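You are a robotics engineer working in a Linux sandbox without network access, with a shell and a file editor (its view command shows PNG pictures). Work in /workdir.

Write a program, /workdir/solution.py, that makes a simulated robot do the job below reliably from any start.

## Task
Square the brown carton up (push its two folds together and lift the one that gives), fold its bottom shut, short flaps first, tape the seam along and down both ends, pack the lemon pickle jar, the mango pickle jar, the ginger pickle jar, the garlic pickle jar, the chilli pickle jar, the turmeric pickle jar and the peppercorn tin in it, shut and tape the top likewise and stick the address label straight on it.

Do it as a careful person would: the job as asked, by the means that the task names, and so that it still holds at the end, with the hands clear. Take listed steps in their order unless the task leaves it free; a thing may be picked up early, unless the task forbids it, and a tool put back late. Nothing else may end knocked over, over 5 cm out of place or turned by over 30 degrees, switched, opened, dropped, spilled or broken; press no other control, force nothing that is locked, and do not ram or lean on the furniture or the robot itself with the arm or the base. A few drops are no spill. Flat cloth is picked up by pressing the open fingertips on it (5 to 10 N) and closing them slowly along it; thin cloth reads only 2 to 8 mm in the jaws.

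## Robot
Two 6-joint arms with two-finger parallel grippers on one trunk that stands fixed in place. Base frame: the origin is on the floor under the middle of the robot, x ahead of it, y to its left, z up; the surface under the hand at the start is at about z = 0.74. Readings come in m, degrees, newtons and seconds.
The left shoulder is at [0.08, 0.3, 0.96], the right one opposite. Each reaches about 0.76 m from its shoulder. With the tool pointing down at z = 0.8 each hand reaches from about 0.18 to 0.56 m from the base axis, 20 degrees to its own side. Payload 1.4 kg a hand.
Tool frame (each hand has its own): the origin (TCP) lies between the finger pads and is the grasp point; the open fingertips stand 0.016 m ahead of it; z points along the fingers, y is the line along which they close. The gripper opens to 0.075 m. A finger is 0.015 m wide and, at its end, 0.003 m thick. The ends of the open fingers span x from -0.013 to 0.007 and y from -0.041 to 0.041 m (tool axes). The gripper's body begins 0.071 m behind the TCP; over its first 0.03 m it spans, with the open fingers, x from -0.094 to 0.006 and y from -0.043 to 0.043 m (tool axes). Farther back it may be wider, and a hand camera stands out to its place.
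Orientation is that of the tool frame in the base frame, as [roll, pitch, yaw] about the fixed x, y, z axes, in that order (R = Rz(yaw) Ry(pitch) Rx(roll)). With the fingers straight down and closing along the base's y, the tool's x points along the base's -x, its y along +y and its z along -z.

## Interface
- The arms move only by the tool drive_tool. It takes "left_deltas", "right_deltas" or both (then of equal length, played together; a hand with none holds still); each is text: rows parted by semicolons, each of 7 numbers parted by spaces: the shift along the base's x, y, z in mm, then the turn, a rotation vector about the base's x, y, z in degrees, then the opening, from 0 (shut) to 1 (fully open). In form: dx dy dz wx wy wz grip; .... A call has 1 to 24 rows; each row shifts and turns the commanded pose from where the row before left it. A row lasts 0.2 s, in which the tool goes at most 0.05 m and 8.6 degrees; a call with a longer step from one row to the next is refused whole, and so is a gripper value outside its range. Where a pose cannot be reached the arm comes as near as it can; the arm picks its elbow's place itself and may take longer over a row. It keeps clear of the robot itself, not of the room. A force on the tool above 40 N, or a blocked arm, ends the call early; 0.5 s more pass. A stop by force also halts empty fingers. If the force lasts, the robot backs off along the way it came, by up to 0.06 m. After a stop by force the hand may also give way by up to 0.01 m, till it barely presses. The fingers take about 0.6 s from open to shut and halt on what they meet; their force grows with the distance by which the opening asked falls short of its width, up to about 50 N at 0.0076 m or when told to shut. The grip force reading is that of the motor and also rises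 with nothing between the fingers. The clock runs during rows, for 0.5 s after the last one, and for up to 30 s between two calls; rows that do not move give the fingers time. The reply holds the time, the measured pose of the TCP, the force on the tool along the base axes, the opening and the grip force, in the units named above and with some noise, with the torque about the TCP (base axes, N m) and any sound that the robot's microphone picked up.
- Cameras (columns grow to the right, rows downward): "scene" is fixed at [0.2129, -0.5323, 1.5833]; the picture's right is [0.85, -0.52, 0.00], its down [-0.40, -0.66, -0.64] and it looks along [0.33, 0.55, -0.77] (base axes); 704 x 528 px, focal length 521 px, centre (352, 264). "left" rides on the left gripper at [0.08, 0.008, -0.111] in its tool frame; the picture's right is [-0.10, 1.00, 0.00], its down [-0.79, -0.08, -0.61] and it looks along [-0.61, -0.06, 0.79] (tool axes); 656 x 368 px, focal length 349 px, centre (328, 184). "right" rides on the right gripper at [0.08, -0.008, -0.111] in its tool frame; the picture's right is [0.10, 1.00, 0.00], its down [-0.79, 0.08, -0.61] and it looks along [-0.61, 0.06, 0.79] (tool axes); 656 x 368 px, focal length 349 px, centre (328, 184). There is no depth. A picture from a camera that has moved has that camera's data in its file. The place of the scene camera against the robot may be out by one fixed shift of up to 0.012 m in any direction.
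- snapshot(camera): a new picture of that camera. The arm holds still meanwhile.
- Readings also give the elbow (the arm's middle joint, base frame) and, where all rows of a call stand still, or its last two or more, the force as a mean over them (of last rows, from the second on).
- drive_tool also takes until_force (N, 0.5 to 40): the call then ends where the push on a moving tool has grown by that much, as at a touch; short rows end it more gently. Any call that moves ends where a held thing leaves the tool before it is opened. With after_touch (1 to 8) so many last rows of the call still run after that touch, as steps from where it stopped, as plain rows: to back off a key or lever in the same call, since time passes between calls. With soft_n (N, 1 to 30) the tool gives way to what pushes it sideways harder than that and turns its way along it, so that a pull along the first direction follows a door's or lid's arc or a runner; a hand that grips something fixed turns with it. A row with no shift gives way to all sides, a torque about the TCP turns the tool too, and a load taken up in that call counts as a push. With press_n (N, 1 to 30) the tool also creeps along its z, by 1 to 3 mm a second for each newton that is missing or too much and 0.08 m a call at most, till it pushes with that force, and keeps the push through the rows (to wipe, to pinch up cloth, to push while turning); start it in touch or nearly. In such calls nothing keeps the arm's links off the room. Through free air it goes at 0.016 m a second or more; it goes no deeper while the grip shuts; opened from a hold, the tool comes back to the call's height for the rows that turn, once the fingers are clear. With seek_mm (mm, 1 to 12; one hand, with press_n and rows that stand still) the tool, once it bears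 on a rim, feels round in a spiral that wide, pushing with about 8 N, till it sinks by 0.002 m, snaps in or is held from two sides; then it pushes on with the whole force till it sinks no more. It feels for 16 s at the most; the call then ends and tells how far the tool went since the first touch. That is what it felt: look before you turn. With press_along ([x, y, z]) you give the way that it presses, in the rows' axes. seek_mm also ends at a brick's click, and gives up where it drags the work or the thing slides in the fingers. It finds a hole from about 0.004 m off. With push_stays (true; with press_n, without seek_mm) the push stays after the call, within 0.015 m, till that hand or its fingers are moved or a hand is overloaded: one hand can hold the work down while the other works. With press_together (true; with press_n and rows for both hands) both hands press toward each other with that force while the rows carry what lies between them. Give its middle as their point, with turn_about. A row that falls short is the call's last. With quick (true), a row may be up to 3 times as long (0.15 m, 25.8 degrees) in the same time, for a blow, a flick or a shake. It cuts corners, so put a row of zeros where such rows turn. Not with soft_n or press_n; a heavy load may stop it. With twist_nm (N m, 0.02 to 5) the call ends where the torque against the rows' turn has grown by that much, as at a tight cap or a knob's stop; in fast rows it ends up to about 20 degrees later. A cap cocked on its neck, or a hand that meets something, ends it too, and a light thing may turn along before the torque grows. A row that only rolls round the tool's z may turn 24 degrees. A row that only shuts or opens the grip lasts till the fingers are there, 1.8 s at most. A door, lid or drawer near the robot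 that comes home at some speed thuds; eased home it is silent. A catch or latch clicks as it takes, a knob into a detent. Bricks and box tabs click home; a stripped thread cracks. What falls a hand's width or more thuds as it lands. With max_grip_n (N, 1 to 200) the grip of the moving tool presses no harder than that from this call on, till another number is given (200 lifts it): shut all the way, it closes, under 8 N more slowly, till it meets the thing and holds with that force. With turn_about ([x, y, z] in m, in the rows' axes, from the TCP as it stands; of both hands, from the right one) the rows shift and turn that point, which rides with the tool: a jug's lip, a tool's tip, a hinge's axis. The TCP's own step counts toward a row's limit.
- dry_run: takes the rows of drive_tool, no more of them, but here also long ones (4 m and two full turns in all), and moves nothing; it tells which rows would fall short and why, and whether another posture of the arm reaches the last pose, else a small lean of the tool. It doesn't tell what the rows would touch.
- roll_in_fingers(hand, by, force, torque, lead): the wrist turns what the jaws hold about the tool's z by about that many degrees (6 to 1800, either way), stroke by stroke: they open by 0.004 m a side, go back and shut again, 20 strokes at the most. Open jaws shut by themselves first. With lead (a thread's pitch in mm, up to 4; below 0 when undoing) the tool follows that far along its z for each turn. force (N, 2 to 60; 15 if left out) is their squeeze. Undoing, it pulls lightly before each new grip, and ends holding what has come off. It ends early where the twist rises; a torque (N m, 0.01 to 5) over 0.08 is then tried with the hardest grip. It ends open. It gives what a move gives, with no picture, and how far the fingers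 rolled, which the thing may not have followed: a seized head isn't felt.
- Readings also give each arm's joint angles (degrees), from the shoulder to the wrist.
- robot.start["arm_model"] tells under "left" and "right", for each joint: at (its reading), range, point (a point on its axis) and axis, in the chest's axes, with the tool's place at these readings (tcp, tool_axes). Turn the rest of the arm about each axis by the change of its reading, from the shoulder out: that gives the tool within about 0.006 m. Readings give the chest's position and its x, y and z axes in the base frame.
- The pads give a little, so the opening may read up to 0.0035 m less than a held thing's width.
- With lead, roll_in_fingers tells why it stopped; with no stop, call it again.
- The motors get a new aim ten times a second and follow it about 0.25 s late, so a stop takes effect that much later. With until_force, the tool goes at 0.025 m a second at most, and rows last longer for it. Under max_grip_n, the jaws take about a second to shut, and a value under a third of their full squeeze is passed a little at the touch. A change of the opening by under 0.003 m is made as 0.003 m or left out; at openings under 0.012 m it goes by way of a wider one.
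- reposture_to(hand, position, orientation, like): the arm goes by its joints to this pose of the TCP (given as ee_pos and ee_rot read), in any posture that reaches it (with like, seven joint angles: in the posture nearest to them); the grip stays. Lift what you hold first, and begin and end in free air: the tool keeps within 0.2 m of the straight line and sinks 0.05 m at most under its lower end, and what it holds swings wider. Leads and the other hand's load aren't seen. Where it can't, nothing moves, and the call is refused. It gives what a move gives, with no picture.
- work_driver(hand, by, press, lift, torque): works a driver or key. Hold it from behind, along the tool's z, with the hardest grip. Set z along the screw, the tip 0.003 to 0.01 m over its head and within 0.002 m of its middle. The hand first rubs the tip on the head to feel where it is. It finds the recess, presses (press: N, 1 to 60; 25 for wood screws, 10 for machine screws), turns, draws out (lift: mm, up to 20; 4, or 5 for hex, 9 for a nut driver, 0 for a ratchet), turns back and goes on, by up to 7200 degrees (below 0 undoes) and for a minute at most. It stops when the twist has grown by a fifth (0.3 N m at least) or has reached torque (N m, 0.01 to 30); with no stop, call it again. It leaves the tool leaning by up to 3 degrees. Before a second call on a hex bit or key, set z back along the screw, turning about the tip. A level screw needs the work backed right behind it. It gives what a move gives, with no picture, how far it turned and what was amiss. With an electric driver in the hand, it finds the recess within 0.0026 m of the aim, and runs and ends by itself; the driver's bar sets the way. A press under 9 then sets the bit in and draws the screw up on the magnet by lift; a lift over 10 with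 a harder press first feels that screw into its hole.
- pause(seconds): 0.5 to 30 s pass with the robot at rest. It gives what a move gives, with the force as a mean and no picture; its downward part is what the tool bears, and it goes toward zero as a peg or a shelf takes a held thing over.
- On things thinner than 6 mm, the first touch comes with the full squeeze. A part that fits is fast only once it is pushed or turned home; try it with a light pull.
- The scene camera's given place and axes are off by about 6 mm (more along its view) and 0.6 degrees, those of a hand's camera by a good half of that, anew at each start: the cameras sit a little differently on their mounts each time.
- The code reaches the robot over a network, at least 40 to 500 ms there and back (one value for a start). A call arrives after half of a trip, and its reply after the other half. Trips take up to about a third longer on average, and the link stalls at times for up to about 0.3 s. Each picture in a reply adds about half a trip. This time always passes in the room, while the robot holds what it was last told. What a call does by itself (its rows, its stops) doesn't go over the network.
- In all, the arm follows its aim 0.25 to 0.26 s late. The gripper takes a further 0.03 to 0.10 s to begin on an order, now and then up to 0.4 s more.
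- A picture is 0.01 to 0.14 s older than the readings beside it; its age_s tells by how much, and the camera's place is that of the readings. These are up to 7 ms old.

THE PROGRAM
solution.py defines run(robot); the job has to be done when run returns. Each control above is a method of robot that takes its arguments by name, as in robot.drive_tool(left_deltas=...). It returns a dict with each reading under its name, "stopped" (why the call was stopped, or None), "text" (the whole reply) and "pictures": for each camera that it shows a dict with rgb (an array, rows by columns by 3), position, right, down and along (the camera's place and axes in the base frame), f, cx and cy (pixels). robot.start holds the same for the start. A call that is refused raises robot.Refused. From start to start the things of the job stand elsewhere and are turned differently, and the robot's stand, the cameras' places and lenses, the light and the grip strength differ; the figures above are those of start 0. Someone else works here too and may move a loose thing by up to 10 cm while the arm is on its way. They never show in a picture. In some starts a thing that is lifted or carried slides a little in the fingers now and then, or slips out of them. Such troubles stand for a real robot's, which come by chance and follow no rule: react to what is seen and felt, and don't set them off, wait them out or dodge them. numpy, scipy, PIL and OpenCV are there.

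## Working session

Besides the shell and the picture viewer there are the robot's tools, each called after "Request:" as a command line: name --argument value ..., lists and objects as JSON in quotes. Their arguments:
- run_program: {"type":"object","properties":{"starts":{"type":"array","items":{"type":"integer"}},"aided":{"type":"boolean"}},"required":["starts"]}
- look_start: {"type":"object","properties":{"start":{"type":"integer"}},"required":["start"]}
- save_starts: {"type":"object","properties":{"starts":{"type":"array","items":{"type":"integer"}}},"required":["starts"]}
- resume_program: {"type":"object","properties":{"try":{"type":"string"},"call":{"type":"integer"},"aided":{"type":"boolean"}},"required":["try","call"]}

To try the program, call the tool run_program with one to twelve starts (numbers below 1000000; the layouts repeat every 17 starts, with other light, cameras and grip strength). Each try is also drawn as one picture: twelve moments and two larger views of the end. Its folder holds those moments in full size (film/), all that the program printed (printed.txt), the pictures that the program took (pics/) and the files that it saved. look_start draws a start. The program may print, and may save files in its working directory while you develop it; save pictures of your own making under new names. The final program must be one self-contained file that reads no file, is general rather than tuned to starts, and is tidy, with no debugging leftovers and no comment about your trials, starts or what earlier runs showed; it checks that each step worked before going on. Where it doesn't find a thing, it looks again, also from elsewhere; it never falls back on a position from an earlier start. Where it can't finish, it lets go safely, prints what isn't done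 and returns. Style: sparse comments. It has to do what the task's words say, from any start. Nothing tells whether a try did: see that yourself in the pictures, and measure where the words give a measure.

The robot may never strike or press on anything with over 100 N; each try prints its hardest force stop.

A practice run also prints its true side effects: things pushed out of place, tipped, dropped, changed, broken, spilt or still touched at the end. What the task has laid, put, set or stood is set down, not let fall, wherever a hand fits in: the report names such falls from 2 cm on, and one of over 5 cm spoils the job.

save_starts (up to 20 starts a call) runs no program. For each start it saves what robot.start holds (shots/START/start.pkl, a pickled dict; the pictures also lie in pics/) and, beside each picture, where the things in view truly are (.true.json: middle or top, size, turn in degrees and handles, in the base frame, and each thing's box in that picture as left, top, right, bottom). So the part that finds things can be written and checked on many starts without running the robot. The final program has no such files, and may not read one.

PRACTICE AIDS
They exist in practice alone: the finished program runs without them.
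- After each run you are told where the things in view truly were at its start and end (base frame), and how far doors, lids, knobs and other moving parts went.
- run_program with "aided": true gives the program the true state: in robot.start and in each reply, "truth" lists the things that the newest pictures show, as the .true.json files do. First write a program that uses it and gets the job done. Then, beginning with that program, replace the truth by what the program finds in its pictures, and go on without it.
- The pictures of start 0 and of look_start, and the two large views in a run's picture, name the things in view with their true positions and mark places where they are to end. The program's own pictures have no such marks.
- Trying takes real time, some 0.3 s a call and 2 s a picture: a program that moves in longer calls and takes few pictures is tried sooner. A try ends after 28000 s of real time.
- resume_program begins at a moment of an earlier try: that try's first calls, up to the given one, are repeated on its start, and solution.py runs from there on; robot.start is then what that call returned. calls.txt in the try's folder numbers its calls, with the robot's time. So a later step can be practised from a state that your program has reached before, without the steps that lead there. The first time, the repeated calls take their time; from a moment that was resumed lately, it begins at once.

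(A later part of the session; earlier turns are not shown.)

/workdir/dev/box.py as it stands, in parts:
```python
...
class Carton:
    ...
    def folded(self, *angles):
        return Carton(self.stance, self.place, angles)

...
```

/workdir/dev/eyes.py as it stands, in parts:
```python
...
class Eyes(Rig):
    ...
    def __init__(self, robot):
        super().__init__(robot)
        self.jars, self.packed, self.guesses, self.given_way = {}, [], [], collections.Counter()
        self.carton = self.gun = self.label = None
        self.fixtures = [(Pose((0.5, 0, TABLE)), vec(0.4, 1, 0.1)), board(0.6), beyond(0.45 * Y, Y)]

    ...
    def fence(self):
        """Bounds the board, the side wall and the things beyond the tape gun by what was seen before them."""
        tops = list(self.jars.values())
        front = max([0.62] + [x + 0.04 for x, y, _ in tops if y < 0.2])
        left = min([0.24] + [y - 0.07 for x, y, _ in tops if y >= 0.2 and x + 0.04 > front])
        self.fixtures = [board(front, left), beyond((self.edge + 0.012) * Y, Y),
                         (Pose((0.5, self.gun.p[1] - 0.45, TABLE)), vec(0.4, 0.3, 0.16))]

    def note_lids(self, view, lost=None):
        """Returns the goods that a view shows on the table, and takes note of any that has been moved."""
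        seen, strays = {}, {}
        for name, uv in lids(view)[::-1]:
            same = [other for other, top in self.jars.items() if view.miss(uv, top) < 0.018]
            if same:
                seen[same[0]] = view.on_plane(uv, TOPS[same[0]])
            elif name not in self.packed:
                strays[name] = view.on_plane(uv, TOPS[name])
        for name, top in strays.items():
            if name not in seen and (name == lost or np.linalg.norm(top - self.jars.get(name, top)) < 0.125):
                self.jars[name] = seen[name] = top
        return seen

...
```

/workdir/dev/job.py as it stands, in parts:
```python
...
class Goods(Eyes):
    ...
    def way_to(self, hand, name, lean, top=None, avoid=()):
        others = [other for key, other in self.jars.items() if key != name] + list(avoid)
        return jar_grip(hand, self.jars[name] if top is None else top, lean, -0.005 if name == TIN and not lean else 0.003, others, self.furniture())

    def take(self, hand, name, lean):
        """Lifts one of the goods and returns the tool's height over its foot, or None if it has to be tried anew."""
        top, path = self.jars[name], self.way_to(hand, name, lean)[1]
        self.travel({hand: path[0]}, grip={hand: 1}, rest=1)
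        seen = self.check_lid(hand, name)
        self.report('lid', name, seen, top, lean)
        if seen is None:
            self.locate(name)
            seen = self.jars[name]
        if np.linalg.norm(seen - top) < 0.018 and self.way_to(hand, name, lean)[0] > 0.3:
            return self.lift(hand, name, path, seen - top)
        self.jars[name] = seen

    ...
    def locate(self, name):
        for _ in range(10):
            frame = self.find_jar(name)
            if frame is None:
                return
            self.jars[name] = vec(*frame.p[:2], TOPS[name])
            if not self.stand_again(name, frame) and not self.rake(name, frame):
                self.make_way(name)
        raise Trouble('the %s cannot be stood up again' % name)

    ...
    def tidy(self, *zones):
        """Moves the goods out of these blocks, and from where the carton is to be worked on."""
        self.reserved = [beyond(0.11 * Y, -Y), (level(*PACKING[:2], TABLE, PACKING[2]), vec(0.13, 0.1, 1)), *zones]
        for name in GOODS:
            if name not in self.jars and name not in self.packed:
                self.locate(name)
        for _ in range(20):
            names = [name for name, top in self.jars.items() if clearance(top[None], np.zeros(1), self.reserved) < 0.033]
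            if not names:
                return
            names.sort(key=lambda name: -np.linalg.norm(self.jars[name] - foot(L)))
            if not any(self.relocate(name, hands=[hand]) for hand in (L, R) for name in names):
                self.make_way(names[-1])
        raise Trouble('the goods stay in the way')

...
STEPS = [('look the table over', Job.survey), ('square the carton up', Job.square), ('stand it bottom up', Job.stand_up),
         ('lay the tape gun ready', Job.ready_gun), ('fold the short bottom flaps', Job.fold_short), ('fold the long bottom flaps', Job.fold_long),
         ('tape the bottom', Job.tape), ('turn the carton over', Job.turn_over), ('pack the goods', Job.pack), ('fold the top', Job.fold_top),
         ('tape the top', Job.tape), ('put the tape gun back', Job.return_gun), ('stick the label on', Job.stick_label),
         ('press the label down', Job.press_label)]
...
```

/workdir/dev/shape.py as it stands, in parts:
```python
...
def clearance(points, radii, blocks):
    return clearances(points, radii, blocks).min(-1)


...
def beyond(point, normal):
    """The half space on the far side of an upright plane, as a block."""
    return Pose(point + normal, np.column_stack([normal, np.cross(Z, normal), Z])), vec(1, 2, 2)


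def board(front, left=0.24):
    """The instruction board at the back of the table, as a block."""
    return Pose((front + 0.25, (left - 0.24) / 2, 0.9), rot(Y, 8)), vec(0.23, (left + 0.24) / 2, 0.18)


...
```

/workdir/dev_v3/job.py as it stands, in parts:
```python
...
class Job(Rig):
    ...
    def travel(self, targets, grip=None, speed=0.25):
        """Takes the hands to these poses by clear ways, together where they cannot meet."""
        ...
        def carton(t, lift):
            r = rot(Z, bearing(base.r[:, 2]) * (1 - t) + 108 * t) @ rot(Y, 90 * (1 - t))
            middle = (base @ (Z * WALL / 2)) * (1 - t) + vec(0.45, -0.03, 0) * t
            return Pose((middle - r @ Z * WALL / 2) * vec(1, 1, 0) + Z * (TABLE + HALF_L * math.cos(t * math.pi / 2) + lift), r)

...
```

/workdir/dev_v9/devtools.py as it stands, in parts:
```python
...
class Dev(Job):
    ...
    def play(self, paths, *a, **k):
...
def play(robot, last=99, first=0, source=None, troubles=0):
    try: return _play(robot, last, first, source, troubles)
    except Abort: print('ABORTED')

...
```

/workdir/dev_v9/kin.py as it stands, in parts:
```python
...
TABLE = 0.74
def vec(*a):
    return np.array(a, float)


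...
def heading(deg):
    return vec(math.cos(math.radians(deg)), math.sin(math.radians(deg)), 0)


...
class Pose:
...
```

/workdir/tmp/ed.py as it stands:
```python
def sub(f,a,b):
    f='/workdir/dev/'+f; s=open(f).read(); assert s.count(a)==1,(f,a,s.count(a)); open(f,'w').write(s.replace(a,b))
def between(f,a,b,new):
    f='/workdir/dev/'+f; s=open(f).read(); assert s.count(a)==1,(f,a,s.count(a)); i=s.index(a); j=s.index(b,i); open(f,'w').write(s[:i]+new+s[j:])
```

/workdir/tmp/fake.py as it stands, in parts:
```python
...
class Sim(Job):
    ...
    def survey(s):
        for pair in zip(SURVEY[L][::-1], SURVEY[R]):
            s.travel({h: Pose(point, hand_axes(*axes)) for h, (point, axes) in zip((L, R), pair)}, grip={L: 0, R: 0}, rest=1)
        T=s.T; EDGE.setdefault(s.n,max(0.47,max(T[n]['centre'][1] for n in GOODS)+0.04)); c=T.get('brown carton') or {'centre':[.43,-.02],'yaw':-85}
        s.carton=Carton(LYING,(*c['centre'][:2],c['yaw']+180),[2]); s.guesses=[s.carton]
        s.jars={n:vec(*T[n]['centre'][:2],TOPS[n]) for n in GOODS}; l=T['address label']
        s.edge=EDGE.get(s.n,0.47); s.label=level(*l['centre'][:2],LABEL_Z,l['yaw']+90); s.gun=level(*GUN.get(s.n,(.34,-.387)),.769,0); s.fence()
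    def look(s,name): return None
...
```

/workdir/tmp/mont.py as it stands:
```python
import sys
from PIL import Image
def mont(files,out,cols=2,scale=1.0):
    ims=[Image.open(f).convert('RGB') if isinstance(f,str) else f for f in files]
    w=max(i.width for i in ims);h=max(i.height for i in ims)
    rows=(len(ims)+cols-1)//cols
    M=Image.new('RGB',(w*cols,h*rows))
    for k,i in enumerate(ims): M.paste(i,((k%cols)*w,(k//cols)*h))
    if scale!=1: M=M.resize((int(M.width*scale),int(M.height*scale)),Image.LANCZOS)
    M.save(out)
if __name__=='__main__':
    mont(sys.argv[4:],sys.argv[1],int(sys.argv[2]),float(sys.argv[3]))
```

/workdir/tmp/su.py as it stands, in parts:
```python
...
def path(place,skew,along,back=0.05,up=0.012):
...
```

```bash
cd /workdir; cat dev/motion.py dev/box.py dev/devtools.py dev/layouts.py
```

```text
from kin import *
from shape import *
import collections
import contextlib
import re
import itertools


class Trouble(Exception):
    pass


Row = collections.namedtuple('Row', 'aim sent lead grip')


def deltas(rows):
    steps = [(*(b.sent.p - a.sent.p) * 1000, *np.degrees(rlog(b.sent.r @ a.sent.r.T)), b.grip) for a, b in zip(rows, rows[1:])]
    return ';'.join(' '.join('%.4f' % value for value in step) for step in steps)


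class Rig:
    """Both arms: readings, the commanded poses and motion along paths."""

    def __init__(self, robot):
        self.robot = robot
        self.reading, self.q, self.joints, self.width = {}, {}, {}, {}
        self.read(robot.start)
        self.aim, self.sent = dict(self.reading), dict(self.reading)
        self.grip = {h: min(1.0, self.width[h] / 0.0745) for h in (L, R)}
        self.lead = {h: np.zeros(6) for h in (L, R)}
        self.held, self.astray, self.heard = {}, set(), ''

    def read(self, reply):
        for h in (L, R) if 'clock' in reply else ():
            self.reading[h] = Pose(reply[h + '_ee_pos'], Rotation.from_euler('xyz', reply[h + '_ee_rot'], degrees=True).as_matrix())
            self.q[h] = joints_from_reading(h, reply[h + '_joint angles'])
            self.joints[h] = np.clip(self.joints.get(h, self.q[h]), self.q[h] - BACKLASH, self.q[h] + BACKLASH)
            self.width[h] = reply[h + '_width']
        self.pose = {h: self.reading[h] @ fk(h, self.q[h], AS_READ).inv() @ fk(h, self.joints[h]) for h in (L, R)}

    def call(self, name, **args):
        reply = getattr(self.robot, name)(**args)
        self.read(reply)
        self.heard += str(reply.get('heard', ''))
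        return reply

    def recalibrate(self, errors):
        ERROR.update(errors)
        self.aim = {h: fk(h, ik(h, self.sent[h], AS_READ)[0] - self.lead[h]) for h in (L, R)}
        self.read({})

    def tip(self, hand):
        return self.pose[hand] @ TIP

    def rows(self, hand, path):
        """For each (pose, grip) of a path the command, which leads each joint by its friction."""
        rows = [Row(self.aim[hand], self.sent[hand], self.lead[hand], self.grip[hand])]
        before = ik(hand, self.aim[hand])[0]
        for pose, grip in path:
            q, margin = ik(hand, pose)
            if margin < -5:
                raise Trouble('the %s hand cannot reach %s' % (hand, np.round(pose.p, 2)))
            q = np.clip(q, Q_LOW, Q_HIGH)
            lead = np.clip(rows[-1].lead + 1.5 * (q - before), -friction(q), friction(q))
            last, to, before = rows[-1].sent, fk(hand, q + lead, AS_READ), q
            rows.append(Row(pose, last.toward(to, 1 / max(1, np.linalg.norm(to.p - last.p) / 0.0495, angle_between(to.r, last.r) / 8.5)), lead, grip))
        return rows

    def play(self, paths, rest=0, **options):
        """Plays lists of (pose, grip), one entry a row."""
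        n, done = max(len(path) for path in paths.values()) + rest, 0
        while done < n:
            rows = {h: self.rows(h, [path[min(i, len(path) - 1)] for i in range(done, min(done + 24, n))]) for h, path in paths.items()}
            try:
                reply = self.call('drive_tool', **options, **{h + '_deltas': deltas(rows[h]) for h in rows})
            except self.robot.Refused as refusal:
                reply = dict(self.call('pause', seconds=0.5), stopped=str(refusal))
            short = re.findall(r'(left|right) hand out of reach.*?row (\d+):.*?short by ([\d.]+) m and ([\d.]+) deg', reply['text'])
            count = int(short[0][1]) if short else min(24, n - done)
            far = [h for h, _, metres, degrees in short if float(metres) > 0.02 or float(degrees) > 12]
            for h in rows:
                end = Row(self.pose[h], self.reading[h], np.zeros(6), rows[h][1].grip) if reply['stopped'] or h in far else rows[h][count]
                self.aim[h], self.sent[h], self.lead[h], self.grip[h] = end
            self.astray |= {h for h, *_ in short}
            if reply['stopped'] or far:
                raise Trouble(reply['stopped'] or 'a hand falls short of its aim')
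            done += count

    def place(self, hand, pose):
        """Goes to a pose given outright, which also brings the commanded pose back in step."""
        q = ik(hand, pose)[0]
        to = fk(hand, q, AS_READ)
        self.call('reposture_to', hand=hand, position=to.p.tolist(), like=[float(v) for v in reading_from_joints(hand, q)],
                  orientation=Rotation.from_matrix(to.r).as_euler('xyz', degrees=True).tolist())
        self.aim[hand], self.sent[hand], self.lead[hand] = pose, to, np.zeros(6)
        self.astray.discard(hand)

    def go(self, targets, speed=0.2, turn=38.0, grip=None, rest=0):
        """Straight moves through each hand's list of poses, in step with one another."""
        targets = {h: [eased(h, p, 4) for p in ([t] if isinstance(t, Pose) else t)] for h, t in targets.items()}
        paths, at = {h: [] for h in targets}, self.aim
        for k in range(max(len(t) for t in targets.values())):
            to = {h: t[min(k, len(t) - 1)] for h, t in targets.items()}
            seconds = max(max(np.linalg.norm(to[h].p - at[h].p) / speed, angle_between(to[h].r, at[h].r) / turn) for h in to)
            n = max(1, math.ceil(seconds / 0.2 - 1e-6))
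            for h in to:
                paths[h] += [(at[h].toward(to[h], (i + 1) / n), (grip or {}).get(h, self.grip[h])) for i in range(n)]
            at = to
        self.play(paths, rest)

    def swing(self, targets, grip=None, rest=0, speed=0.22):
        """Moves through each hand's list of poses with the joints turning evenly."""
        paths = {}
        for h, poses in targets.items():
            q, paths[h] = ik(h, self.aim[h])[0], []
            for pose in [poses] if isinstance(poses, Pose) else poses:
                to = ik(h, eased(h, pose, 4))[0]
                fine = [fk(h, q + (to - q) * t) for t in np.linspace(0, 1, 13)]
                seconds = 12 * max(max(np.linalg.norm(a.p - b.p) / speed, angle_between(a.r, b.r) / 40.0) for a, b in zip(fine, fine[1:]))
                n = max(1, math.ceil(seconds / 0.2), math.ceil(np.abs(to - q).max() / 12))
                paths[h] += [(fk(h, q + (to - q) * (i + 1) / n), (grip or {}).get(h, self.grip[h])) for i in range(n)]
                q = to
        self.play(paths, rest)

    def body(self, hand, pose=None):
        pose = pose or self.aim[hand]
        return np.vstack([moved(pose, self.held.get(hand, NO_BALLS)), all_balls(hand, pose, 0.075 * self.grip[hand])])

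    def travel(self, targets, grip=None, rest=0):
        """Takes the hands to these poses by clear ways, together where they cannot meet."""
        targets = {h: eased(h, goal, 4) for h, goal in targets.items()}
        for h in self.astray & set(targets):
            with contextlib.suppress(self.robot.Refused):
                self.place(h, eased(h, self.aim[h], 4))
        while targets:
            paths, swept = {}, {h: self.body(h) for h in (L, R)}
            for h, goal in targets.items():
                opening = 0.075 * max(self.grip[h], (grip or {}).get(h, 0))
                path = route(h, self.aim[h], goal, self.obstacles(), swept[OTHER[h]], opening, self.held.get(h, NO_BALLS))
                if path:
                    paths[h], qs = path, [ik(h, pose)[0] for pose in [self.aim[h]] + path]
                    swept[h] = np.vstack([self.body(h, fk(h, a + (b - a) * t))[-26:] for a, b in zip(qs, qs[1:]) for t in np.linspace(0, 1, 4)])
            if not paths:
                raise Trouble('there is no clear way for the %s hand' % ' or the '.join(targets))
            self.swing(paths, grip, rest)
            targets = {h: goal for h, goal in targets.items() if h not in paths}

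    def jaws(self, hand, grip, force=200):
        self.play({hand: [(self.aim[hand], grip)]}, max_grip_n=force)

    def settle(self, hand, pose, tries=2, speed=0.1):
        """Goes to the pose and makes up for what the soft joints leave; returns the offset that this took."""
        bias = np.zeros(3)
        for k in range(tries + 1):
            self.go({hand: pose.shifted(bias)}, speed=speed)
            miss = pose.p - self.pose[hand].p
            if k == tries or np.linalg.norm(miss) < 0.002:
                return bias
            bias = bias + 0.85 * miss
from kin import *
from kin import _turn
from shape import *
HALF_L, HALF_W, WALL, FLAP = 0.11, 0.08, 0.096, 0.08
ENDS, SIDES = (X, -X), (Y, -Y)
LYING, BOTTOM_UP, ON_END, UPRIGHT = 'lying', 'bottom up', 'on end', 'upright'
# Where the carton stands (x, y, heading of its seam) for both hands to reach its bottom, its inside and its top.
BOTTOM_WORK, TURNING, PACKING, TOP_WORK = (0.437, -0.087, 130), (0.46, -0.06, 146), (0.375, 0.05, 143), (0.457, -0.06, 141)
TAPING = {BOTTOM_UP: (0.436, -0.072, 134), UPRIGHT: (0.453, -0.06, 139)}
LABEL_Z = TABLE + 0.075


def hand_axes(toward, lean, spin=0.0):
    return down(toward, lean) @ rot(Z, spin)


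def level(x, y, z, yaw):
    return Pose((x, y, z), _turn(2, yaw))


def flap_frame(box, out, angle):
    """A flap's frame: origin mid-hinge, x along the hinge, y toward its free edge, z out of its outer face."""
    a = math.radians(angle)
    hinge = out * (HALF_L - 0.002) - 0.004 * Z if out[0] else out * (HALF_W - 0.002)
    up, normal = Z * math.cos(a) - out * math.sin(a), out * math.cos(a) + Z * math.sin(a)
    return box @ Pose(hinge, np.column_stack([(-out[1], out[0], 0), up, normal]))


def standing_quads(angles, depth, floor):
    quads = []
    for out, angle in zip(ENDS + SIDES, angles):
        a = math.radians(angle)
        hinge = out * HALF_L - 0.004 * Z if out[0] else out * HALF_W
        half = (HALF_W if out[0] else HALF_L) * vec(-out[1], out[0], 0)
        edge = hinge + (FLAP + 0.001) * (Z * math.cos(a) - out * math.sin(a))
        low = hinge * vec(1, 1, 0) - depth * Z
        quads += [(low - half, low + half, hinge + half, hinge - half), (hinge - 0.97 * half, hinge + 0.97 * half, edge + 0.97 * half, edge - 0.97 * half)]
    return np.array(quads + floor * [(*quads[0][:2], *quads[2][:2])])


def lying_quads(angle):
    a = math.radians(angle)
    rise = 2 * HALF_W * vec(-math.cos(a), 0, math.sin(a)) + 0.003 * Z
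    ring = [vec(HALF_L, 0, 0.003), vec(-HALF_L, 0, 0.003), vec(-HALF_L, 0, 0.003) + rise, vec(HALF_L, 0, 0.003) + rise]
    wide = [(WALL / 2 + FLAP + extra) * Y for extra in (0.001, -0.003) * 2]
    return np.array([(p - w, p + w, q + w, q - w) for p, q, w in zip(ring, ring[1:] + ring[:1], wide)])


class Carton:
    """How and where the carton stands, with the angles of its upper flaps or, while it lies, of its short walls.

    Its frame lies in the middle of the upper rim, or of the wall that it lies on, with x along the long walls."""

    def __init__(self, stance, place, angles=(0, 0, 0, 0)):
        self.stance, self.place, self.angles = stance, np.array(place, float), np.array(angles, float)
        depth = WALL + (FLAP + 0.001 if stance == BOTTOM_UP else 0.002)
        self.frame = level(place[0], place[1], TABLE + {LYING: 0, ON_END: HALF_L}.get(stance, depth), place[2])
        if stance == ON_END:
            self.frame = self.frame @ Pose(r=rot(Y, 90))
        self.quads = self.frame @ (lying_quads(*angles) if stance == LYING else standing_quads(angles, depth, stance != BOTTOM_UP))

    def moved(self, place):
        return Carton(self.stance, place, self.angles)

    def folded(self, *angles):
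        return Carton(self.stance, self.place, angles)

    def angle_of(self, out):
        return self.angles[np.argmax(np.dot(ENDS + SIDES, out))]

    def with_flap(self, out, angle):
        return self.folded(*np.where(np.dot(ENDS + SIDES, out) > 0.5, angle, self.angles))

    def near(self, place, within, turned):
        return np.linalg.norm(self.place[:2] - place[:2]) < within and abs(self.place[2] - place[2]) < turned

    @property
    def bounds(self):
        corners = (self.frame.inv() @ self.quads).reshape(-1, 3)
        return self.frame @ Pose((corners.min(0) + corners.max(0)) / 2), np.ptp(corners, axis=0) / 2

    def blocks(self):
        sides = [(q.mean(0), q[1] - q[0], q[3] - q[0]) for q in self.quads]
        return [(Pose(middle, tool_axes(np.cross(a, b), a)), vec(np.linalg.norm(a), np.linalg.norm(b), 0.005) / 2) for middle, a, b in sides]


def corners(xs, ys, zs):
    return np.array(list(itertools.product(xs, ys, zs)))


LABEL = corners((-0.057, 0.057), (-0.038, 0.038), [0])


def feeder_solids(v):
    """The dark feeder and the label on it, whose middle and heading are given."""
    label = level(v[0], v[1], LABEL_Z, v[2])
    return [label @ corners((-0.027, 0.082), (-0.058, 0.058), (TABLE - LABEL_Z, -0.001)), label @ LABEL]


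def label_block(label):
    return label @ Pose((0.012, 0, -0.037)), vec(0.07, 0.058, 0.038)
import pickle, os, time, sys, traceback
import numpy as np
from job import *
import kin
np.set_printoptions(precision=3, suppress=True, linewidth=200)

class Spy:
    def __init__(self, robot, n=0):
        self._r = robot; self.last = None; self.n = n; self.start = robot.start; self.Refused = robot.Refused; self.truth = {}; self.when = {}
        self.log = open('log.pkl', 'ab'); self.clock = robot.start.get('clock', 0); self.pic = 0
        self._t(robot.start)
    def _t(self, r):
        self.seen = {t['name']: t for t in r.get('truth', [])}
        self.truth.update(self.seen); self.when.update({n: self.n for n in self.seen}); self.clock = r.get('clock', self.clock)
    def __getattr__(self, name):
        def f(**a):
            r = getattr(self._r, name)(**a)
            self.n += 1
            self._t(r); self.last = r if "clock" in r else getattr(self, "last", None)
            rr = {k: v for k, v in r.items() if k != 'pictures'}
            pickle.dump((self.n, name, a, rr), self.log); self.log.flush()
            extra = {k: v for k, v in r.items() if 'reach' in k or k == 'heard' and v.replace('rip', '').strip(', ')}
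            if extra: note('  [%d] %s' % (self.n, str(extra)[:200]))
            return r
        return f
    def fresh(self, back=3): return {n: t for n, t in self.truth.items() if self.when[n] > self.n - back}

def note(*a):
    with open('notes.txt', 'a') as f: print(*a, file=f)

_PIV = {'front bottom': (0, -0.078, -0.048), 'back bottom': (0, 0.078, -0.048), 'left bottom': (0.108, 0, -0.044), 'right bottom': (-0.108, 0, -0.044),
        'front top': (0, -0.078, 0.048), 'back top': (0, 0.078, 0.048), 'left top': (0.108, 0, 0.044), 'right top': (-0.108, 0, 0.044)}

def true_box(seen):
    ab = [(p, seen['brown carton %s flap' % k]['pivot']) for k, p in _PIV.items() if 'brown carton %s flap' % k in seen]
    if len(ab) < 3: return None
    a, b = map(np.array, zip(*ab))
    r = Rotation.align_vectors(b - b.mean(0), a - a.mean(0))[0].as_matrix()
    return Pose(b.mean(0) - r @ a.mean(0), r)

def true_carton(seen, stance):
    """place and angles in the program's terms"""
    if stance == LYING:
        w = [t['now'] if 'back' not in n else 180 - t['now'] for n, t in seen.items() if 'wall' in n and 'now' in t][:1]; c = seen.get('brown carton')
        return np.r_[c['centre'][:2], c['yaw'] + 180, w] if c and w else None
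    f = true_box(seen)
    if f is None: return None
    end = 'bottom' if stance == BOTTOM_UP else 'top'; rim = f @ vec(0, 0, -0.048 if end == 'bottom' else 0.048)
    u = f.r[:, 2] if stance == ON_END else f.r[:, 0] * np.sign(f.r[:, 0] @ heading(130))
    fr = Carton(stance, (*rim[:2], bearing(u))).frame; ang = []
    for out in ENDS + SIDES:
        c = [t['now'] for n, t in seen.items() if end + ' flap' in n and np.linalg.norm(fr @ (out * vec(.108, .078, 0)) - t['pivot']) < 0.04]
        ang.append(c[0] if c else np.nan)
    return np.r_[rim[:2], bearing(u), ang]

def mm(v): return np.round(np.asarray(v) * 1000).astype(int).tolist()

TRACE, CAMS = [], ["scene"]

class Dev(Job):
    looks, edge = True, 0.48
    def shoot(self, name):
        view = super().shoot(name); view.n = self.robot.n; return view
    def state(self):
        return {k: v for k, v in self.__dict__.items() if k not in ('robot', 'undo')}
    def keep(self, tag):
        pickle.dump((self.robot.n, self.state(), dict(kin.ERROR)), open('state_%s.pkl' % tag, 'wb'))
    def play(self, paths, *a, **k):
        try: return super().play(paths, *a, **k)
        finally:
            F = self.robot.last; line = ['#%d' % self.robot.n] + ['%s tip%s miss%s F%s w%.0f' % (h[0], mm(self.tip(h)), mm(self.aim[h] @ TIP - self.tip(h)), mm(vec(*F[h + '_wrist_force']) / 1000), self.width[h] * 1e3) for h in paths]
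            if TRACE and getattr(self, 'step', None) in TRACE:
                for c in CAMS: self.shoot(c)
                T = self.robot.fresh(len(CAMS)); t = true_carton(T, self.carton.stance); c = T.get('brown carton')
                if t is not None: line.append('| moved %s %.0f %s tilt %s' % (mm(t[:2] - self.carton.place[:2]), t[2] - self.carton.place[2], np.round(t[3:]), c and c['tilt']))
            with open('moves.txt', 'a') as f: print(*line, file=f)
    def fit_carton(self, views, guesses):
        pickle.dump(([v.n for v in views], [v.pose for v in views], [np.packbits(v.usable > .5) for v in views], [(g.stance, g.place, g.angles) for g in guesses], self.casts, self.jars, self.gun, self.robot.fresh(len(views) + 6 * (len(views) > 6))), open('fits.pkl', 'ab'))
        self.nviews = len(views); return super().fit_carton(views, guesses)
    def report(self, what, *a):
        s = self.robot; T = s.fresh(); out = ''
        if what == 'carton':
            v, share, stance = a; t = true_carton(s.fresh(self.nviews + 6 * (self.nviews > 6)), stance)
            out = '%s %s %s share %.2f' % (stance, mm(v[:2]), np.round(v[2:]), share) + ('' if t is None else ' ERR %s %.1f true %s' % (mm(v[:2] - t[:2]), v[2] - t[2], np.round(t[3:])))
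        elif what == 'gun':
            g = gun_by_reel(*a[0]); t = s.truth.get('red tape gun'); out = '%s %.0f share %.2f' % (mm(g.p[:2]), a[0][2], a[1]) + (' ERR %s %.1f' % (mm((g.p - t['handles'][0])[:2]), a[0][2] - t['yaw']) if t else '')
        elif what == 'label':
            t = s.truth.get('address label'); out = '%s %.0f share %.2f' % (mm(a[0][:2]), a[0][2], a[1]) + (' ERR %s %.1f' % (mm(a[0][:2] - t['centre'][:2]), a[0][2] - t['yaw'] - 90) if t else '')
        elif what == 'lid':
            name, seen, top, lean = a; t = s.truth.get(name); out = '%s lean %d' % (name[:6], lean) + (' was %s now %s' % (mm((top - t['centre'])[:2]), None if seen is None else mm((seen - t['centre'])[:2])) if t else ' seen %s' % (seen is not None))
        elif what == 'lying':
            t = s.truth.get(a[0]); out = '%s merit %.0f at %s lid %.0f' % (a[0][:6], a[1], mm(a[2].p[:2]), bearing(a[2].r[:, 2])) + (' ERR %s %.0f tilt %s' % (mm((a[2].p - t['centre'])[:2]), wrap(bearing(a[2].r[:, 2]) - t['yaw'] - 90, 180), t['tilt']) if t else '')
        elif what == 'roll': out = '%s %s' % (mm(a[:2]), mm(a[2]))
        else:
            out = ' '.join(str(np.round(x, 4) if isinstance(x, (float, np.ndarray)) else x) for x in a)
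            if self.looks and what in ('arc', 'pressed', 'hold', 'gun up', 'view', 'label up', 'label down'):
                for c in {'gun up': (L, R), 'view': (L, 'scene'), 'label up': (R, 'scene'), 'label down': (R, 'scene')}.get(what, ('scene',)): self.shoot(c)
                T = s.fresh(); t = true_carton(T, self.carton.stance)
                if t is not None: out += ' moved %s %s' % (mm(t[:2] - self.carton.place[:2]), np.round(t[3:]))
                t = T.get('address label')
                if t and 'label' in what: out += ' label %s yaw %.0f tilt %s' % (mm(self.carton.frame.inv() @ vec(*t['centre'])), wrap(t['yaw'] - 90 - self.carton.place[2], 180), t['tilt'])
        note('#%d %s %s' % (s.n, what, out))

class Abort(BaseException): pass

def play(robot, last=99, first=0, source=None, troubles=0):
    try: return _play(robot, last, first, source, troubles)
    except Abort: print('ABORTED')

def _play(robot, last, first, source, troubles):
    count = [0]
    if source:
        n, d, err = pickle.load(open('/workdir/runs/%s/state_%d.pkl' % (source, first), 'rb'))
        g = Dev.__new__(Dev); g.__dict__.update(d); g.robot = Spy(robot, n); kin.ERROR.update(err)
    else: g = Dev(Spy(robot))
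    for k, (what, step) in list(enumerate(STEPS))[first:last + 1]:
        g.step = k; g.keep(k); note('== %d %s: call %d t %.0f' % (k, what, g.robot.n, g.robot.clock))
        def logged(job):
            try: step(job)
            except Exception as e:
                note('!! #%d %s %s' % (g.robot.n, str(e)[:200], [f.lineno for f in traceback.extract_tb(e.__traceback__) if 'job.py' in f.filename]))
                count[0] += 1
                for c in (L, R, 'scene'): job.shoot(c)
                if count[0] > troubles: raise Abort
                raise
        if not g.attempt(logged): print('GAVE UP at', what); return g
    g.keep(k + 1); note('== end: call %d t %.0f' % (g.robot.n, g.robot.clock)); print('done to', what)
    return g

def revive(robot, source, state, n=0):
    _, d, err = pickle.load(open('/workdir/runs/%s/state_%s.pkl' % (source, state), 'rb'))
    g = Dev.__new__(Dev); g.__dict__.update(d); g.robot = Spy(robot, n); kin.ERROR.update(err); g.read(robot.start)
    for h in (L, R): g.place(h, g.pose[h]); g.grip[h] = min(1, g.width[h] / 0.0745)
    return g
import json,glob,math,numpy as np
def layout(s):
    T={}
    for f in sorted(glob.glob('/workdir/shots/%d/pics/*.true.json'%s)+glob.glob('/workdir/shots/%d/*.true.json'%s)):
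        j=json.load(open(f)); j=j if isinstance(j,list) else j.get('things',j)
        for t in j: T.setdefault(t['name'],t)
    return T
```

```bash
cd /workdir; cp -r dev dev_v10; cat > tmp/mc.py <<'EOF'
import sys; from fake import *
class Mc(Sim):
    """a jar is moved while the hand is on its way to it"""
    def __init__(s,start,seed):
        super().__init__(start); s.rng=np.random.default_rng(seed*100+start); s.k=0; s.when=int(s.rng.integers(0,3)) if s.rng.random()<.7 else int(s.rng.integers(0,9)); s.log=''; s.foot=s.rng.uniform(.63,.75)
    def take(s,hand,name,lean):
        s.k+=1
        if s.k-1==s.when:
            top=s.jars[name]; s.foot=max([s.foot]+[t[0]+.04 for t in s.jars.values() if t[1]<.2])
            for _ in range(200):
                p=top+s.rng.uniform(.04,.1)*heading(s.rng.uniform(0,360))
                if min([np.linalg.norm((p-t)[:2]) for n,t in s.jars.items() if n!=name]+[1])>.062 and .29<p[0]<(s.foot-.03 if p[1]<.26 else .7) and p[1]<s.edge-.03 and clearance((p*vec(1,1,0)+(TABLE+.005)*Z)[None],np.zeros(1),[s.carton.bounds])>.035: break
            else: p=top
            s.log='%s %s->%s'%(name[:3],np.round(top[:2],3),np.round(p[:2],3)); s.moves.append('*')
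            s.travel({hand: s.way_to(hand, name, lean)[1][0]}, grip={hand: 1}, rest=1)
            s.moved_to(name,p); return None
        return super().take(hand,name,lean)
    def moved_to(s,name,p):
        s.jars[name]=p
        if hasattr(s,'stood'): s.fence()
    def find_jar(s,name): pass
def go(a):
    n,seed=a; s=Mc(n,seed); t=time.time(); out=[]
    for what,step in STEPS[:10]:
        s.robot.low=99
        if step.__name__ in ('ready_gun','tape'):
            if step.__name__=='tape': s.carton=s.carton.folded(90,90,90,90)
            continue
        if step.__name__=='fold_top' and s.k>=0: break
        try: getattr(s,step.__name__)()
        except Trouble as e:
            tb=[f for f in traceback.extract_tb(e.__traceback__) if 'job.py' in f.filename]
            out.append('FAIL %s: %s %s'%(what,e,[f.lineno for f in tb])); break
    return '%d/%d cpu %.0f %s %s | %s'%(n,seed,time.time()-t,s.log,' '.join(s.moves),'; '.join(out))
if __name__=='__main__':
    from multiprocessing import Pool
    jobs=[tuple(map(int,a.split('/'))) for a in sys.argv[1:] if '/' in a] or [(n,seed) for seed in range(int(sys.argv[1]),int(sys.argv[2])) for n in range(17)]
    with Pool(2) as p:
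        for r in p.imap(go,jobs): print(r,flush=True)
EOF
cd tmp; time OMP_NUM_THREADS=1 python mc.py 0 4 > mc0.txt; grep -c . mc0.txt; grep FAIL mc0.txt
```

```text
68
1/2 cpu 4 chi [0.585 0.089]->[0.626 0.147] pe36 * le0 gi0 le35 ma0 gi0 ga0 tu26 tu0 pe0 pe0 | FAIL pack the goods: there is no room to take the chilli pickle jar [504, 164, 159, 135]
1/3 cpu 2 pep [ 0.579 -0.012]->[ 0.621 -0.008] * ch36 le0 gi0 ga0 tu26 tu0 gi0 gi0 ma0 ma0 ch0 ch0 le0 le0 ga0 | FAIL square the carton up: there is no room to take the peppercorn tin [247, 149, 135]
11/3 cpu 2 chi [ 0.637 -0.006]->[0.655 0.035] * ga26 pe0 le0 pe0 tu36 tu0 le0 le0 gi0 gi0 pe0 ma0 ma0 ga0 ga0 | FAIL square the carton up: there is no room to take the chilli pickle jar [247, 149, 135]
real	2m14.788s
user	4m23.644s
sys	0m0.190s
```

```bash
cd /workdir/tmp; cat > e1.py <<'EOF'
from ed import *
sub('eyes', '''        """Bounds the board, the side wall and the things beyond the tape gun by what was seen before them."""
        tops = list(self.jars.values())
        front = max([0.62] + [x + 0.04 for x, y, _ in tops if y < 0.2])
        left = min([0.24] + [y - 0.07 for x, y, _ in tops if y >= 0.2 and x + 0.04 > front])
        self.fixtures = [board(front, left), beyond((self.edge + 0.012) * Y, Y),
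                         (Pose((0.5, self.gun.p[1] - 0.45, TABLE)), vec(0.4, 0.3, 0.16))]
''', '''        """Bounds the board and the side wall by the goods that have stood before them."""
        self.stood += self.jars.values()
        front = max([0.62] + [x + 0.04 for x, y, _ in self.stood if y < 0.2])
        left = min([0.24] + [y - 0.07 for x, y, _ in self.stood if y >= 0.2 and x + 0.04 > front])
        self.fixtures[:2] = board(front, left), beyond((self.edge + 0.012) * Y, Y)
''')
EOF
cat ed.py; grep -n "fixtures\|fence" ../dev/*.py
```

```text
def sub(f,a,b):
    f='/workdir/dev/'+f; s=open(f).read(); assert s.count(a)==1,(f,a,s.count(a)); open(f,'w').write(s.replace(a,b))
def between(f,a,b,new):
    f='/workdir/dev/'+f; s=open(f).read(); assert s.count(a)==1,(f,a,s.count(a)); i=s.index(a); j=s.index(b,i); open(f,'w').write(s[:i]+new+s[j:])
../dev/eyes.py:142:        self.fixtures = [(Pose((0.5, 0, TABLE)), vec(0.4, 1, 0.1)), board(0.6), beyond(0.45 * Y, Y)]
../dev/eyes.py:145:        blocks = self.fixtures + (self.carton.blocks if self.carton else [])
../dev/eyes.py:202:        self.fence()
../dev/eyes.py:204:    def fence(self):
../dev/eyes.py:209:        self.fixtures = [board(front, left), beyond((self.edge + 0.012) * Y, Y),
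```

```bash
cd /workdir/tmp; cat > e1.py <<'EOF'
from ed import *
between('eyes.py', '''        self.fence()

    def fence(self):''', '''    def note_lids''', '''        self.fixtures[0] = Pose((0.5, self.gun.p[1] - 0.45, TABLE)), vec(0.4, 0.3, 0.16)
        self.fence()

    def fence(self):
        """Bounds the side wall, and the board by the goods that have stood before it."""
        self.stood += self.jars.values()
        front = max([0.62] + [x + 0.04 for x, y, _ in self.stood if y < 0.2])
        left = min([0.24] + [y - 0.07 for x, y, _ in self.stood if y >= 0.2 and x + 0.04 > front])
        self.fixtures[1:] = board(front, left), beyond((self.edge + 0.012) * Y, Y)

''')
sub('eyes.py','''        self.jars, self.packed, self.guesses, self.given_way = {}, [], [], collections.Counter()
''','''        self.jars, self.stood, self.packed, self.guesses, self.given_way = {}, [], [], [], collections.Counter()
''')
sub('job.py','''        for _ in range(20):
            names =''','''        for _ in range(20):
            self.fence()
            names =''')
sub('job.py','''        for _ in range(10):
            if self.way_to(L, name, lean)''','''        for _ in range(10):
            self.fence()
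            if self.way_to(L, name, lean)''')
sub('job.py','''        if np.linalg.norm(seen - top) < 0.018''','''        if np.linalg.norm(seen - top) < 0.018''')
EOF
python e1.py; sed -i 's/s.gun=level(\*GUN.get(s.n,(.34,-.387)),.769,0); s.fence()/s.gun=level(*GUN.get(s.n,(.34,-.387)),.769,0); s.fixtures[0]=(Pose((0.5, s.gun.p[1] - 0.45, TABLE)), vec(0.4, 0.3, 0.16)); s.fence()/' fake.py; sed -i '/if hasattr(s,.stood.)/d' mc.py; time OMP_NUM_THREADS=1 python mc.py 2 16 > mc0.txt; grep -c . mc0.txt; grep FAIL mc0.txt
```

```text
238
11/14 cpu 5 chi [ 0.637 -0.006]->[0.711 0.047] * ga26 pe0 le0 tu36 pe0 le0 le0 gi0 gi0 pe0 tu14 ma0 ma0 ga0 ga0 | FAIL square the carton up: there is no room to take the chilli pickle jar [249, 150, 135]
real	8m7.266s
user	16m3.477s
sys	0m0.463s
```

```bash
cd /workdir; ls runs/105_start49 runs/105_start49/film; ls runs/105_start49/pics | tail -5; cat runs/105_start44/printed.txt
```

```text
runs/105_start49:
calls.txt
film
film.png
pics
printed.txt
solution.py

runs/105_start49/film:
00_0s.png
01_80s.png
02_155s.png
03_280s.png
04_418s.png
05_471s.png
06_579s.png
07_681s.png
08_774s.png
09_874s.png
10_891s.png
11_951s.png
660_left.png
661_right.json
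661_right.png
662_scene.json
662_scene.png
Trouble: stopped in row 5 (left hand): the force on the tool passed its limit at 40 N (the readings are from after the stop); the commanded pose is now the measured one
Trouble: stopped in row 6 (left hand): the held thing left the tool; the commanded pose is now the measured one
Done: the carton is packed, taped and labelled.
```

View /workdir/runs/105_start49/film.png

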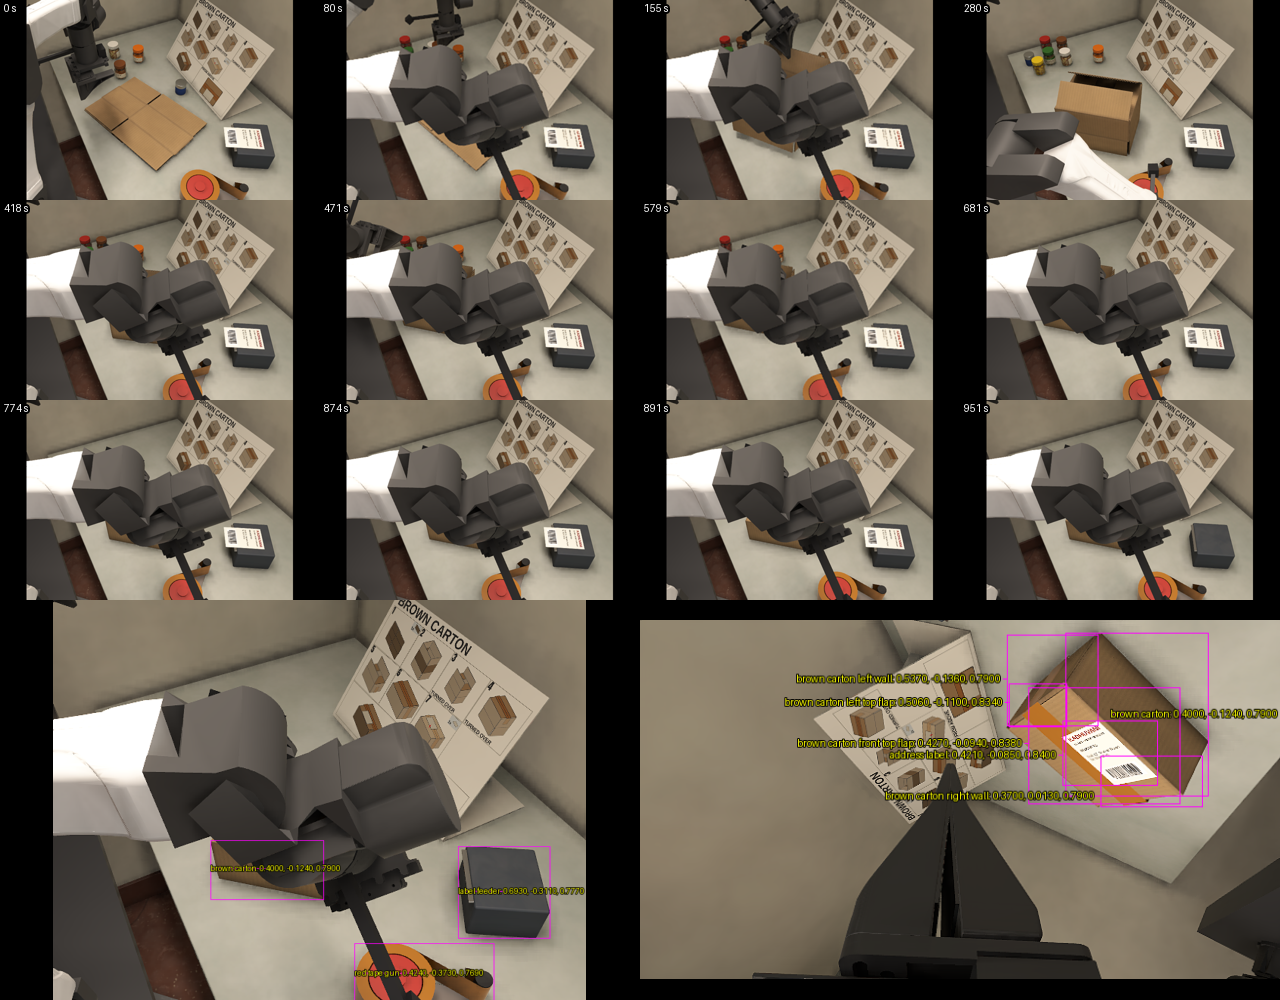

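```bash
cd /workdir; ls runs/105_start44/pics | tail -6; grep -n -i "stop\|pause" runs/105_start44/calls.txt | head; sed -n 1,5p runs/105_start44/calls.txt | cut -c1-200; cd tmp; python mont.py m.png 2 1 ../runs/105_start49/pics/660_left.png ../runs/105_start49/pics/661_right.png $(ls ../runs/105_start44/pics/*_left.png | sort -V | tail -1) $(ls ../runs/105_start44/pics/*_right.png | sort -V | tail -1)
```

```text
788_left.json
788_left.png
789_right.json
789_right.png
790_scene.json
790_scene.png
1 0.8 s reposture_to
2 1.5 s reposture_to
3 3.7 s drive_tool
4 3.8 s snapshot
5 3.9 s snapshot
```

View /workdir/tmp/m.png

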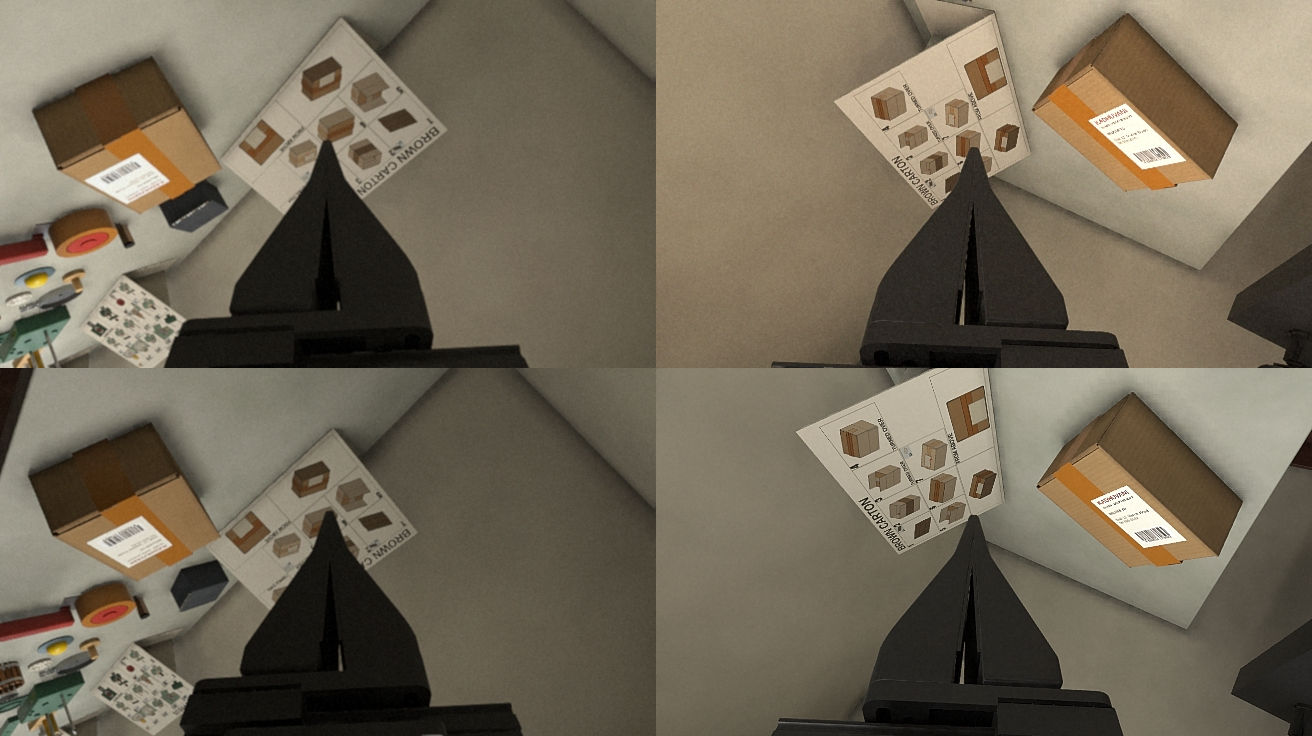

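```bash
cd /workdir; ls runs | tail -32 | tr '\n' ' '; cp solution.py tmp/solution_105.py; cat > solution.py <<'EOF'
import sys; sys.path.insert(0,'/workdir/dev')
from devtools import *
def run(robot): play(robot, troubles=6)
EOF
cd tmp; OMP_NUM_THREADS=1 python fake.py 2>&1 | cut -c1-170
```

```text
094_start4 094_start5 094_start7 094_start8 095_start0 096_start5 097_start11 097_start14 097_start15 097_start6 097_start9 098_start6 099_start11 100_start11 101_start11 102_start11 103_start11 104_start10 104_start11 104_start13 104_start14 104_start15 104_start2 104_start3 104_start4 104_start5 104_start6 104_start7 104_start9 105_start44 105_start48 105_start49 0 cpu 7 robot 938 ch36 le0 [gun 72] [gun 72] <3:58> <7:45> le35 ma46 ma0 gi46 gi0 ga0 ch0 tu0 pe0 [gun 97] <5:37> <2:43> | 
1 cpu 8 robot 954 pe36 ch36 le0 gi0 [gun 92] [gun 92] <3:56> <3:43> le35 ma0 gi0 ga0 ch0 tu26 tu0 pe0 [gun 122] <2:50> <2:47> | 
2 cpu 7 robot 938 pe0 gi0 ch0 le0 [gun 137] [gun 137] <2:48> <3:54> le35 ma0 gi0 ga0 ch0 tu0 pe0 [gun 175] <2:45> <2:47> | 
3 cpu 8 robot 959 le54 gi0 ma0 [gun 15] [gun 15] <5:15> <7:6> le35 ma0 gi0 ga0 ch26 ch0 tu0 pe36 pe0 [gun 30] <3:38> <2:41> | 
4 cpu 6 robot 924 ch0 gi0 ma0 [gun 78] [gun 78] <3:48> <3:57> le35 ma0 gi0 ga0 ch0 tu0 pe0 [gun 110] <2:64> <2:48> | 
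5 cpu 7 robot 938 ch0 le0 ma0 [gun 72] [gun 72] <3:58> <7:45> le35 ma0 gi0 ga36 ga0 ch0 tu0 pe36 pe0 [gun 97] <5:37> <2:43> | 
6 cpu 8 robot 978 tu26 ch0 ma0 ch0 [gun 72] [gun 72] <3:58> <7:45> le35 ma0 gi26 gi0 ga0 ch0 tu0 pe36 pe0 [gun 97] <5:37> <2:43> | 
7 cpu 7 robot 963 pe36 ch36 tu0 le0 ga0 ma0 [gun 92] [gun 92] <3:56> <3:43> le35 ma0 gi0 ga0 ch0 tu0 pe0 [gun 122] <2:74> <2:47> | 
8 cpu 7 robot 939 gi36 ga0 ma0 ch0 [gun 72] [gun 72] <3:58> <7:45> le35 ma0 gi0 ga0 ch0 tu0 pe0 [gun 97] <5:44> <2:43> | 
9 cpu 8 robot 1024 ch46 ma26 gi0 tu0 le0 Rpe36 pe14 le26 [gun 72] [gun 72] <3:58> <7:45> le35 ma0 gi0 ga0 ch0 tu0 pe0 [gun 97] <5:37> <2:43> | 
10 cpu 7 robot 977 tu26 le0 ga0 ma0 [gun 78] [gun 78] <3:48> <3:57> le35 ma0 gi0 ga0 ch26 ch0 tu0 pe46 pe0 [gun 110] <2:65> <2:48> | 
11 cpu 7 robot 988 ch46 ga26 pe0 le0 le0 [gun 82] [gun 82] <3:48> <3:49> le35 ma0 gi0 ga0 ch46 ch0 tu36 tu0 pe0 [gun 111] <3:35> <2:44> | 
12 cpu 6 robot 978 tu46 ga26 pe0 le0 gi0 [gun 78] [gun 78] <3:48> <3:57> le35 ma0 gi0 ga0 ch26 ch0 tu0 pe0 [gun 110] <2:65> <2:48> | 
13 cpu 8 robot 1042 ch36 gi0 le0 gi26 [gun 12] [gun 12] <4:13> <6:7> le35 ma36 ma0 gi26 gi0 ga26 ga0 ch0 tu36 tu0 pe46 pe0 [gun 34] <3:15> <2:44> | 
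14 cpu 7 robot 977 pe36 le0 gi0 tu26 [gun 72] [gun 72] <3:58> <7:45> le35 ma0 gi0 ga14 ga0 ch0 tu26 tu0 pe0 [gun 97] <5:44> <2:43> | 
15 cpu 8 robot 958 pe46 gi0 le0 [gun 12] [gun 12] <4:13> <6:7> le35 ma0 gi0 ga0 ch36 ch0 tu26 tu0 pe0 [gun 34] <2:24> <2:44> | 
16 cpu 7 robot 979 pe54 ch0 tu0 ch0 [gun 67] [gun 67] <4:53> <6:63> le35 ma36 ma0 gi36 gi0 ga0 ch0 tu0 pe0 [gun 99] <2:37> <2:47> | 
```

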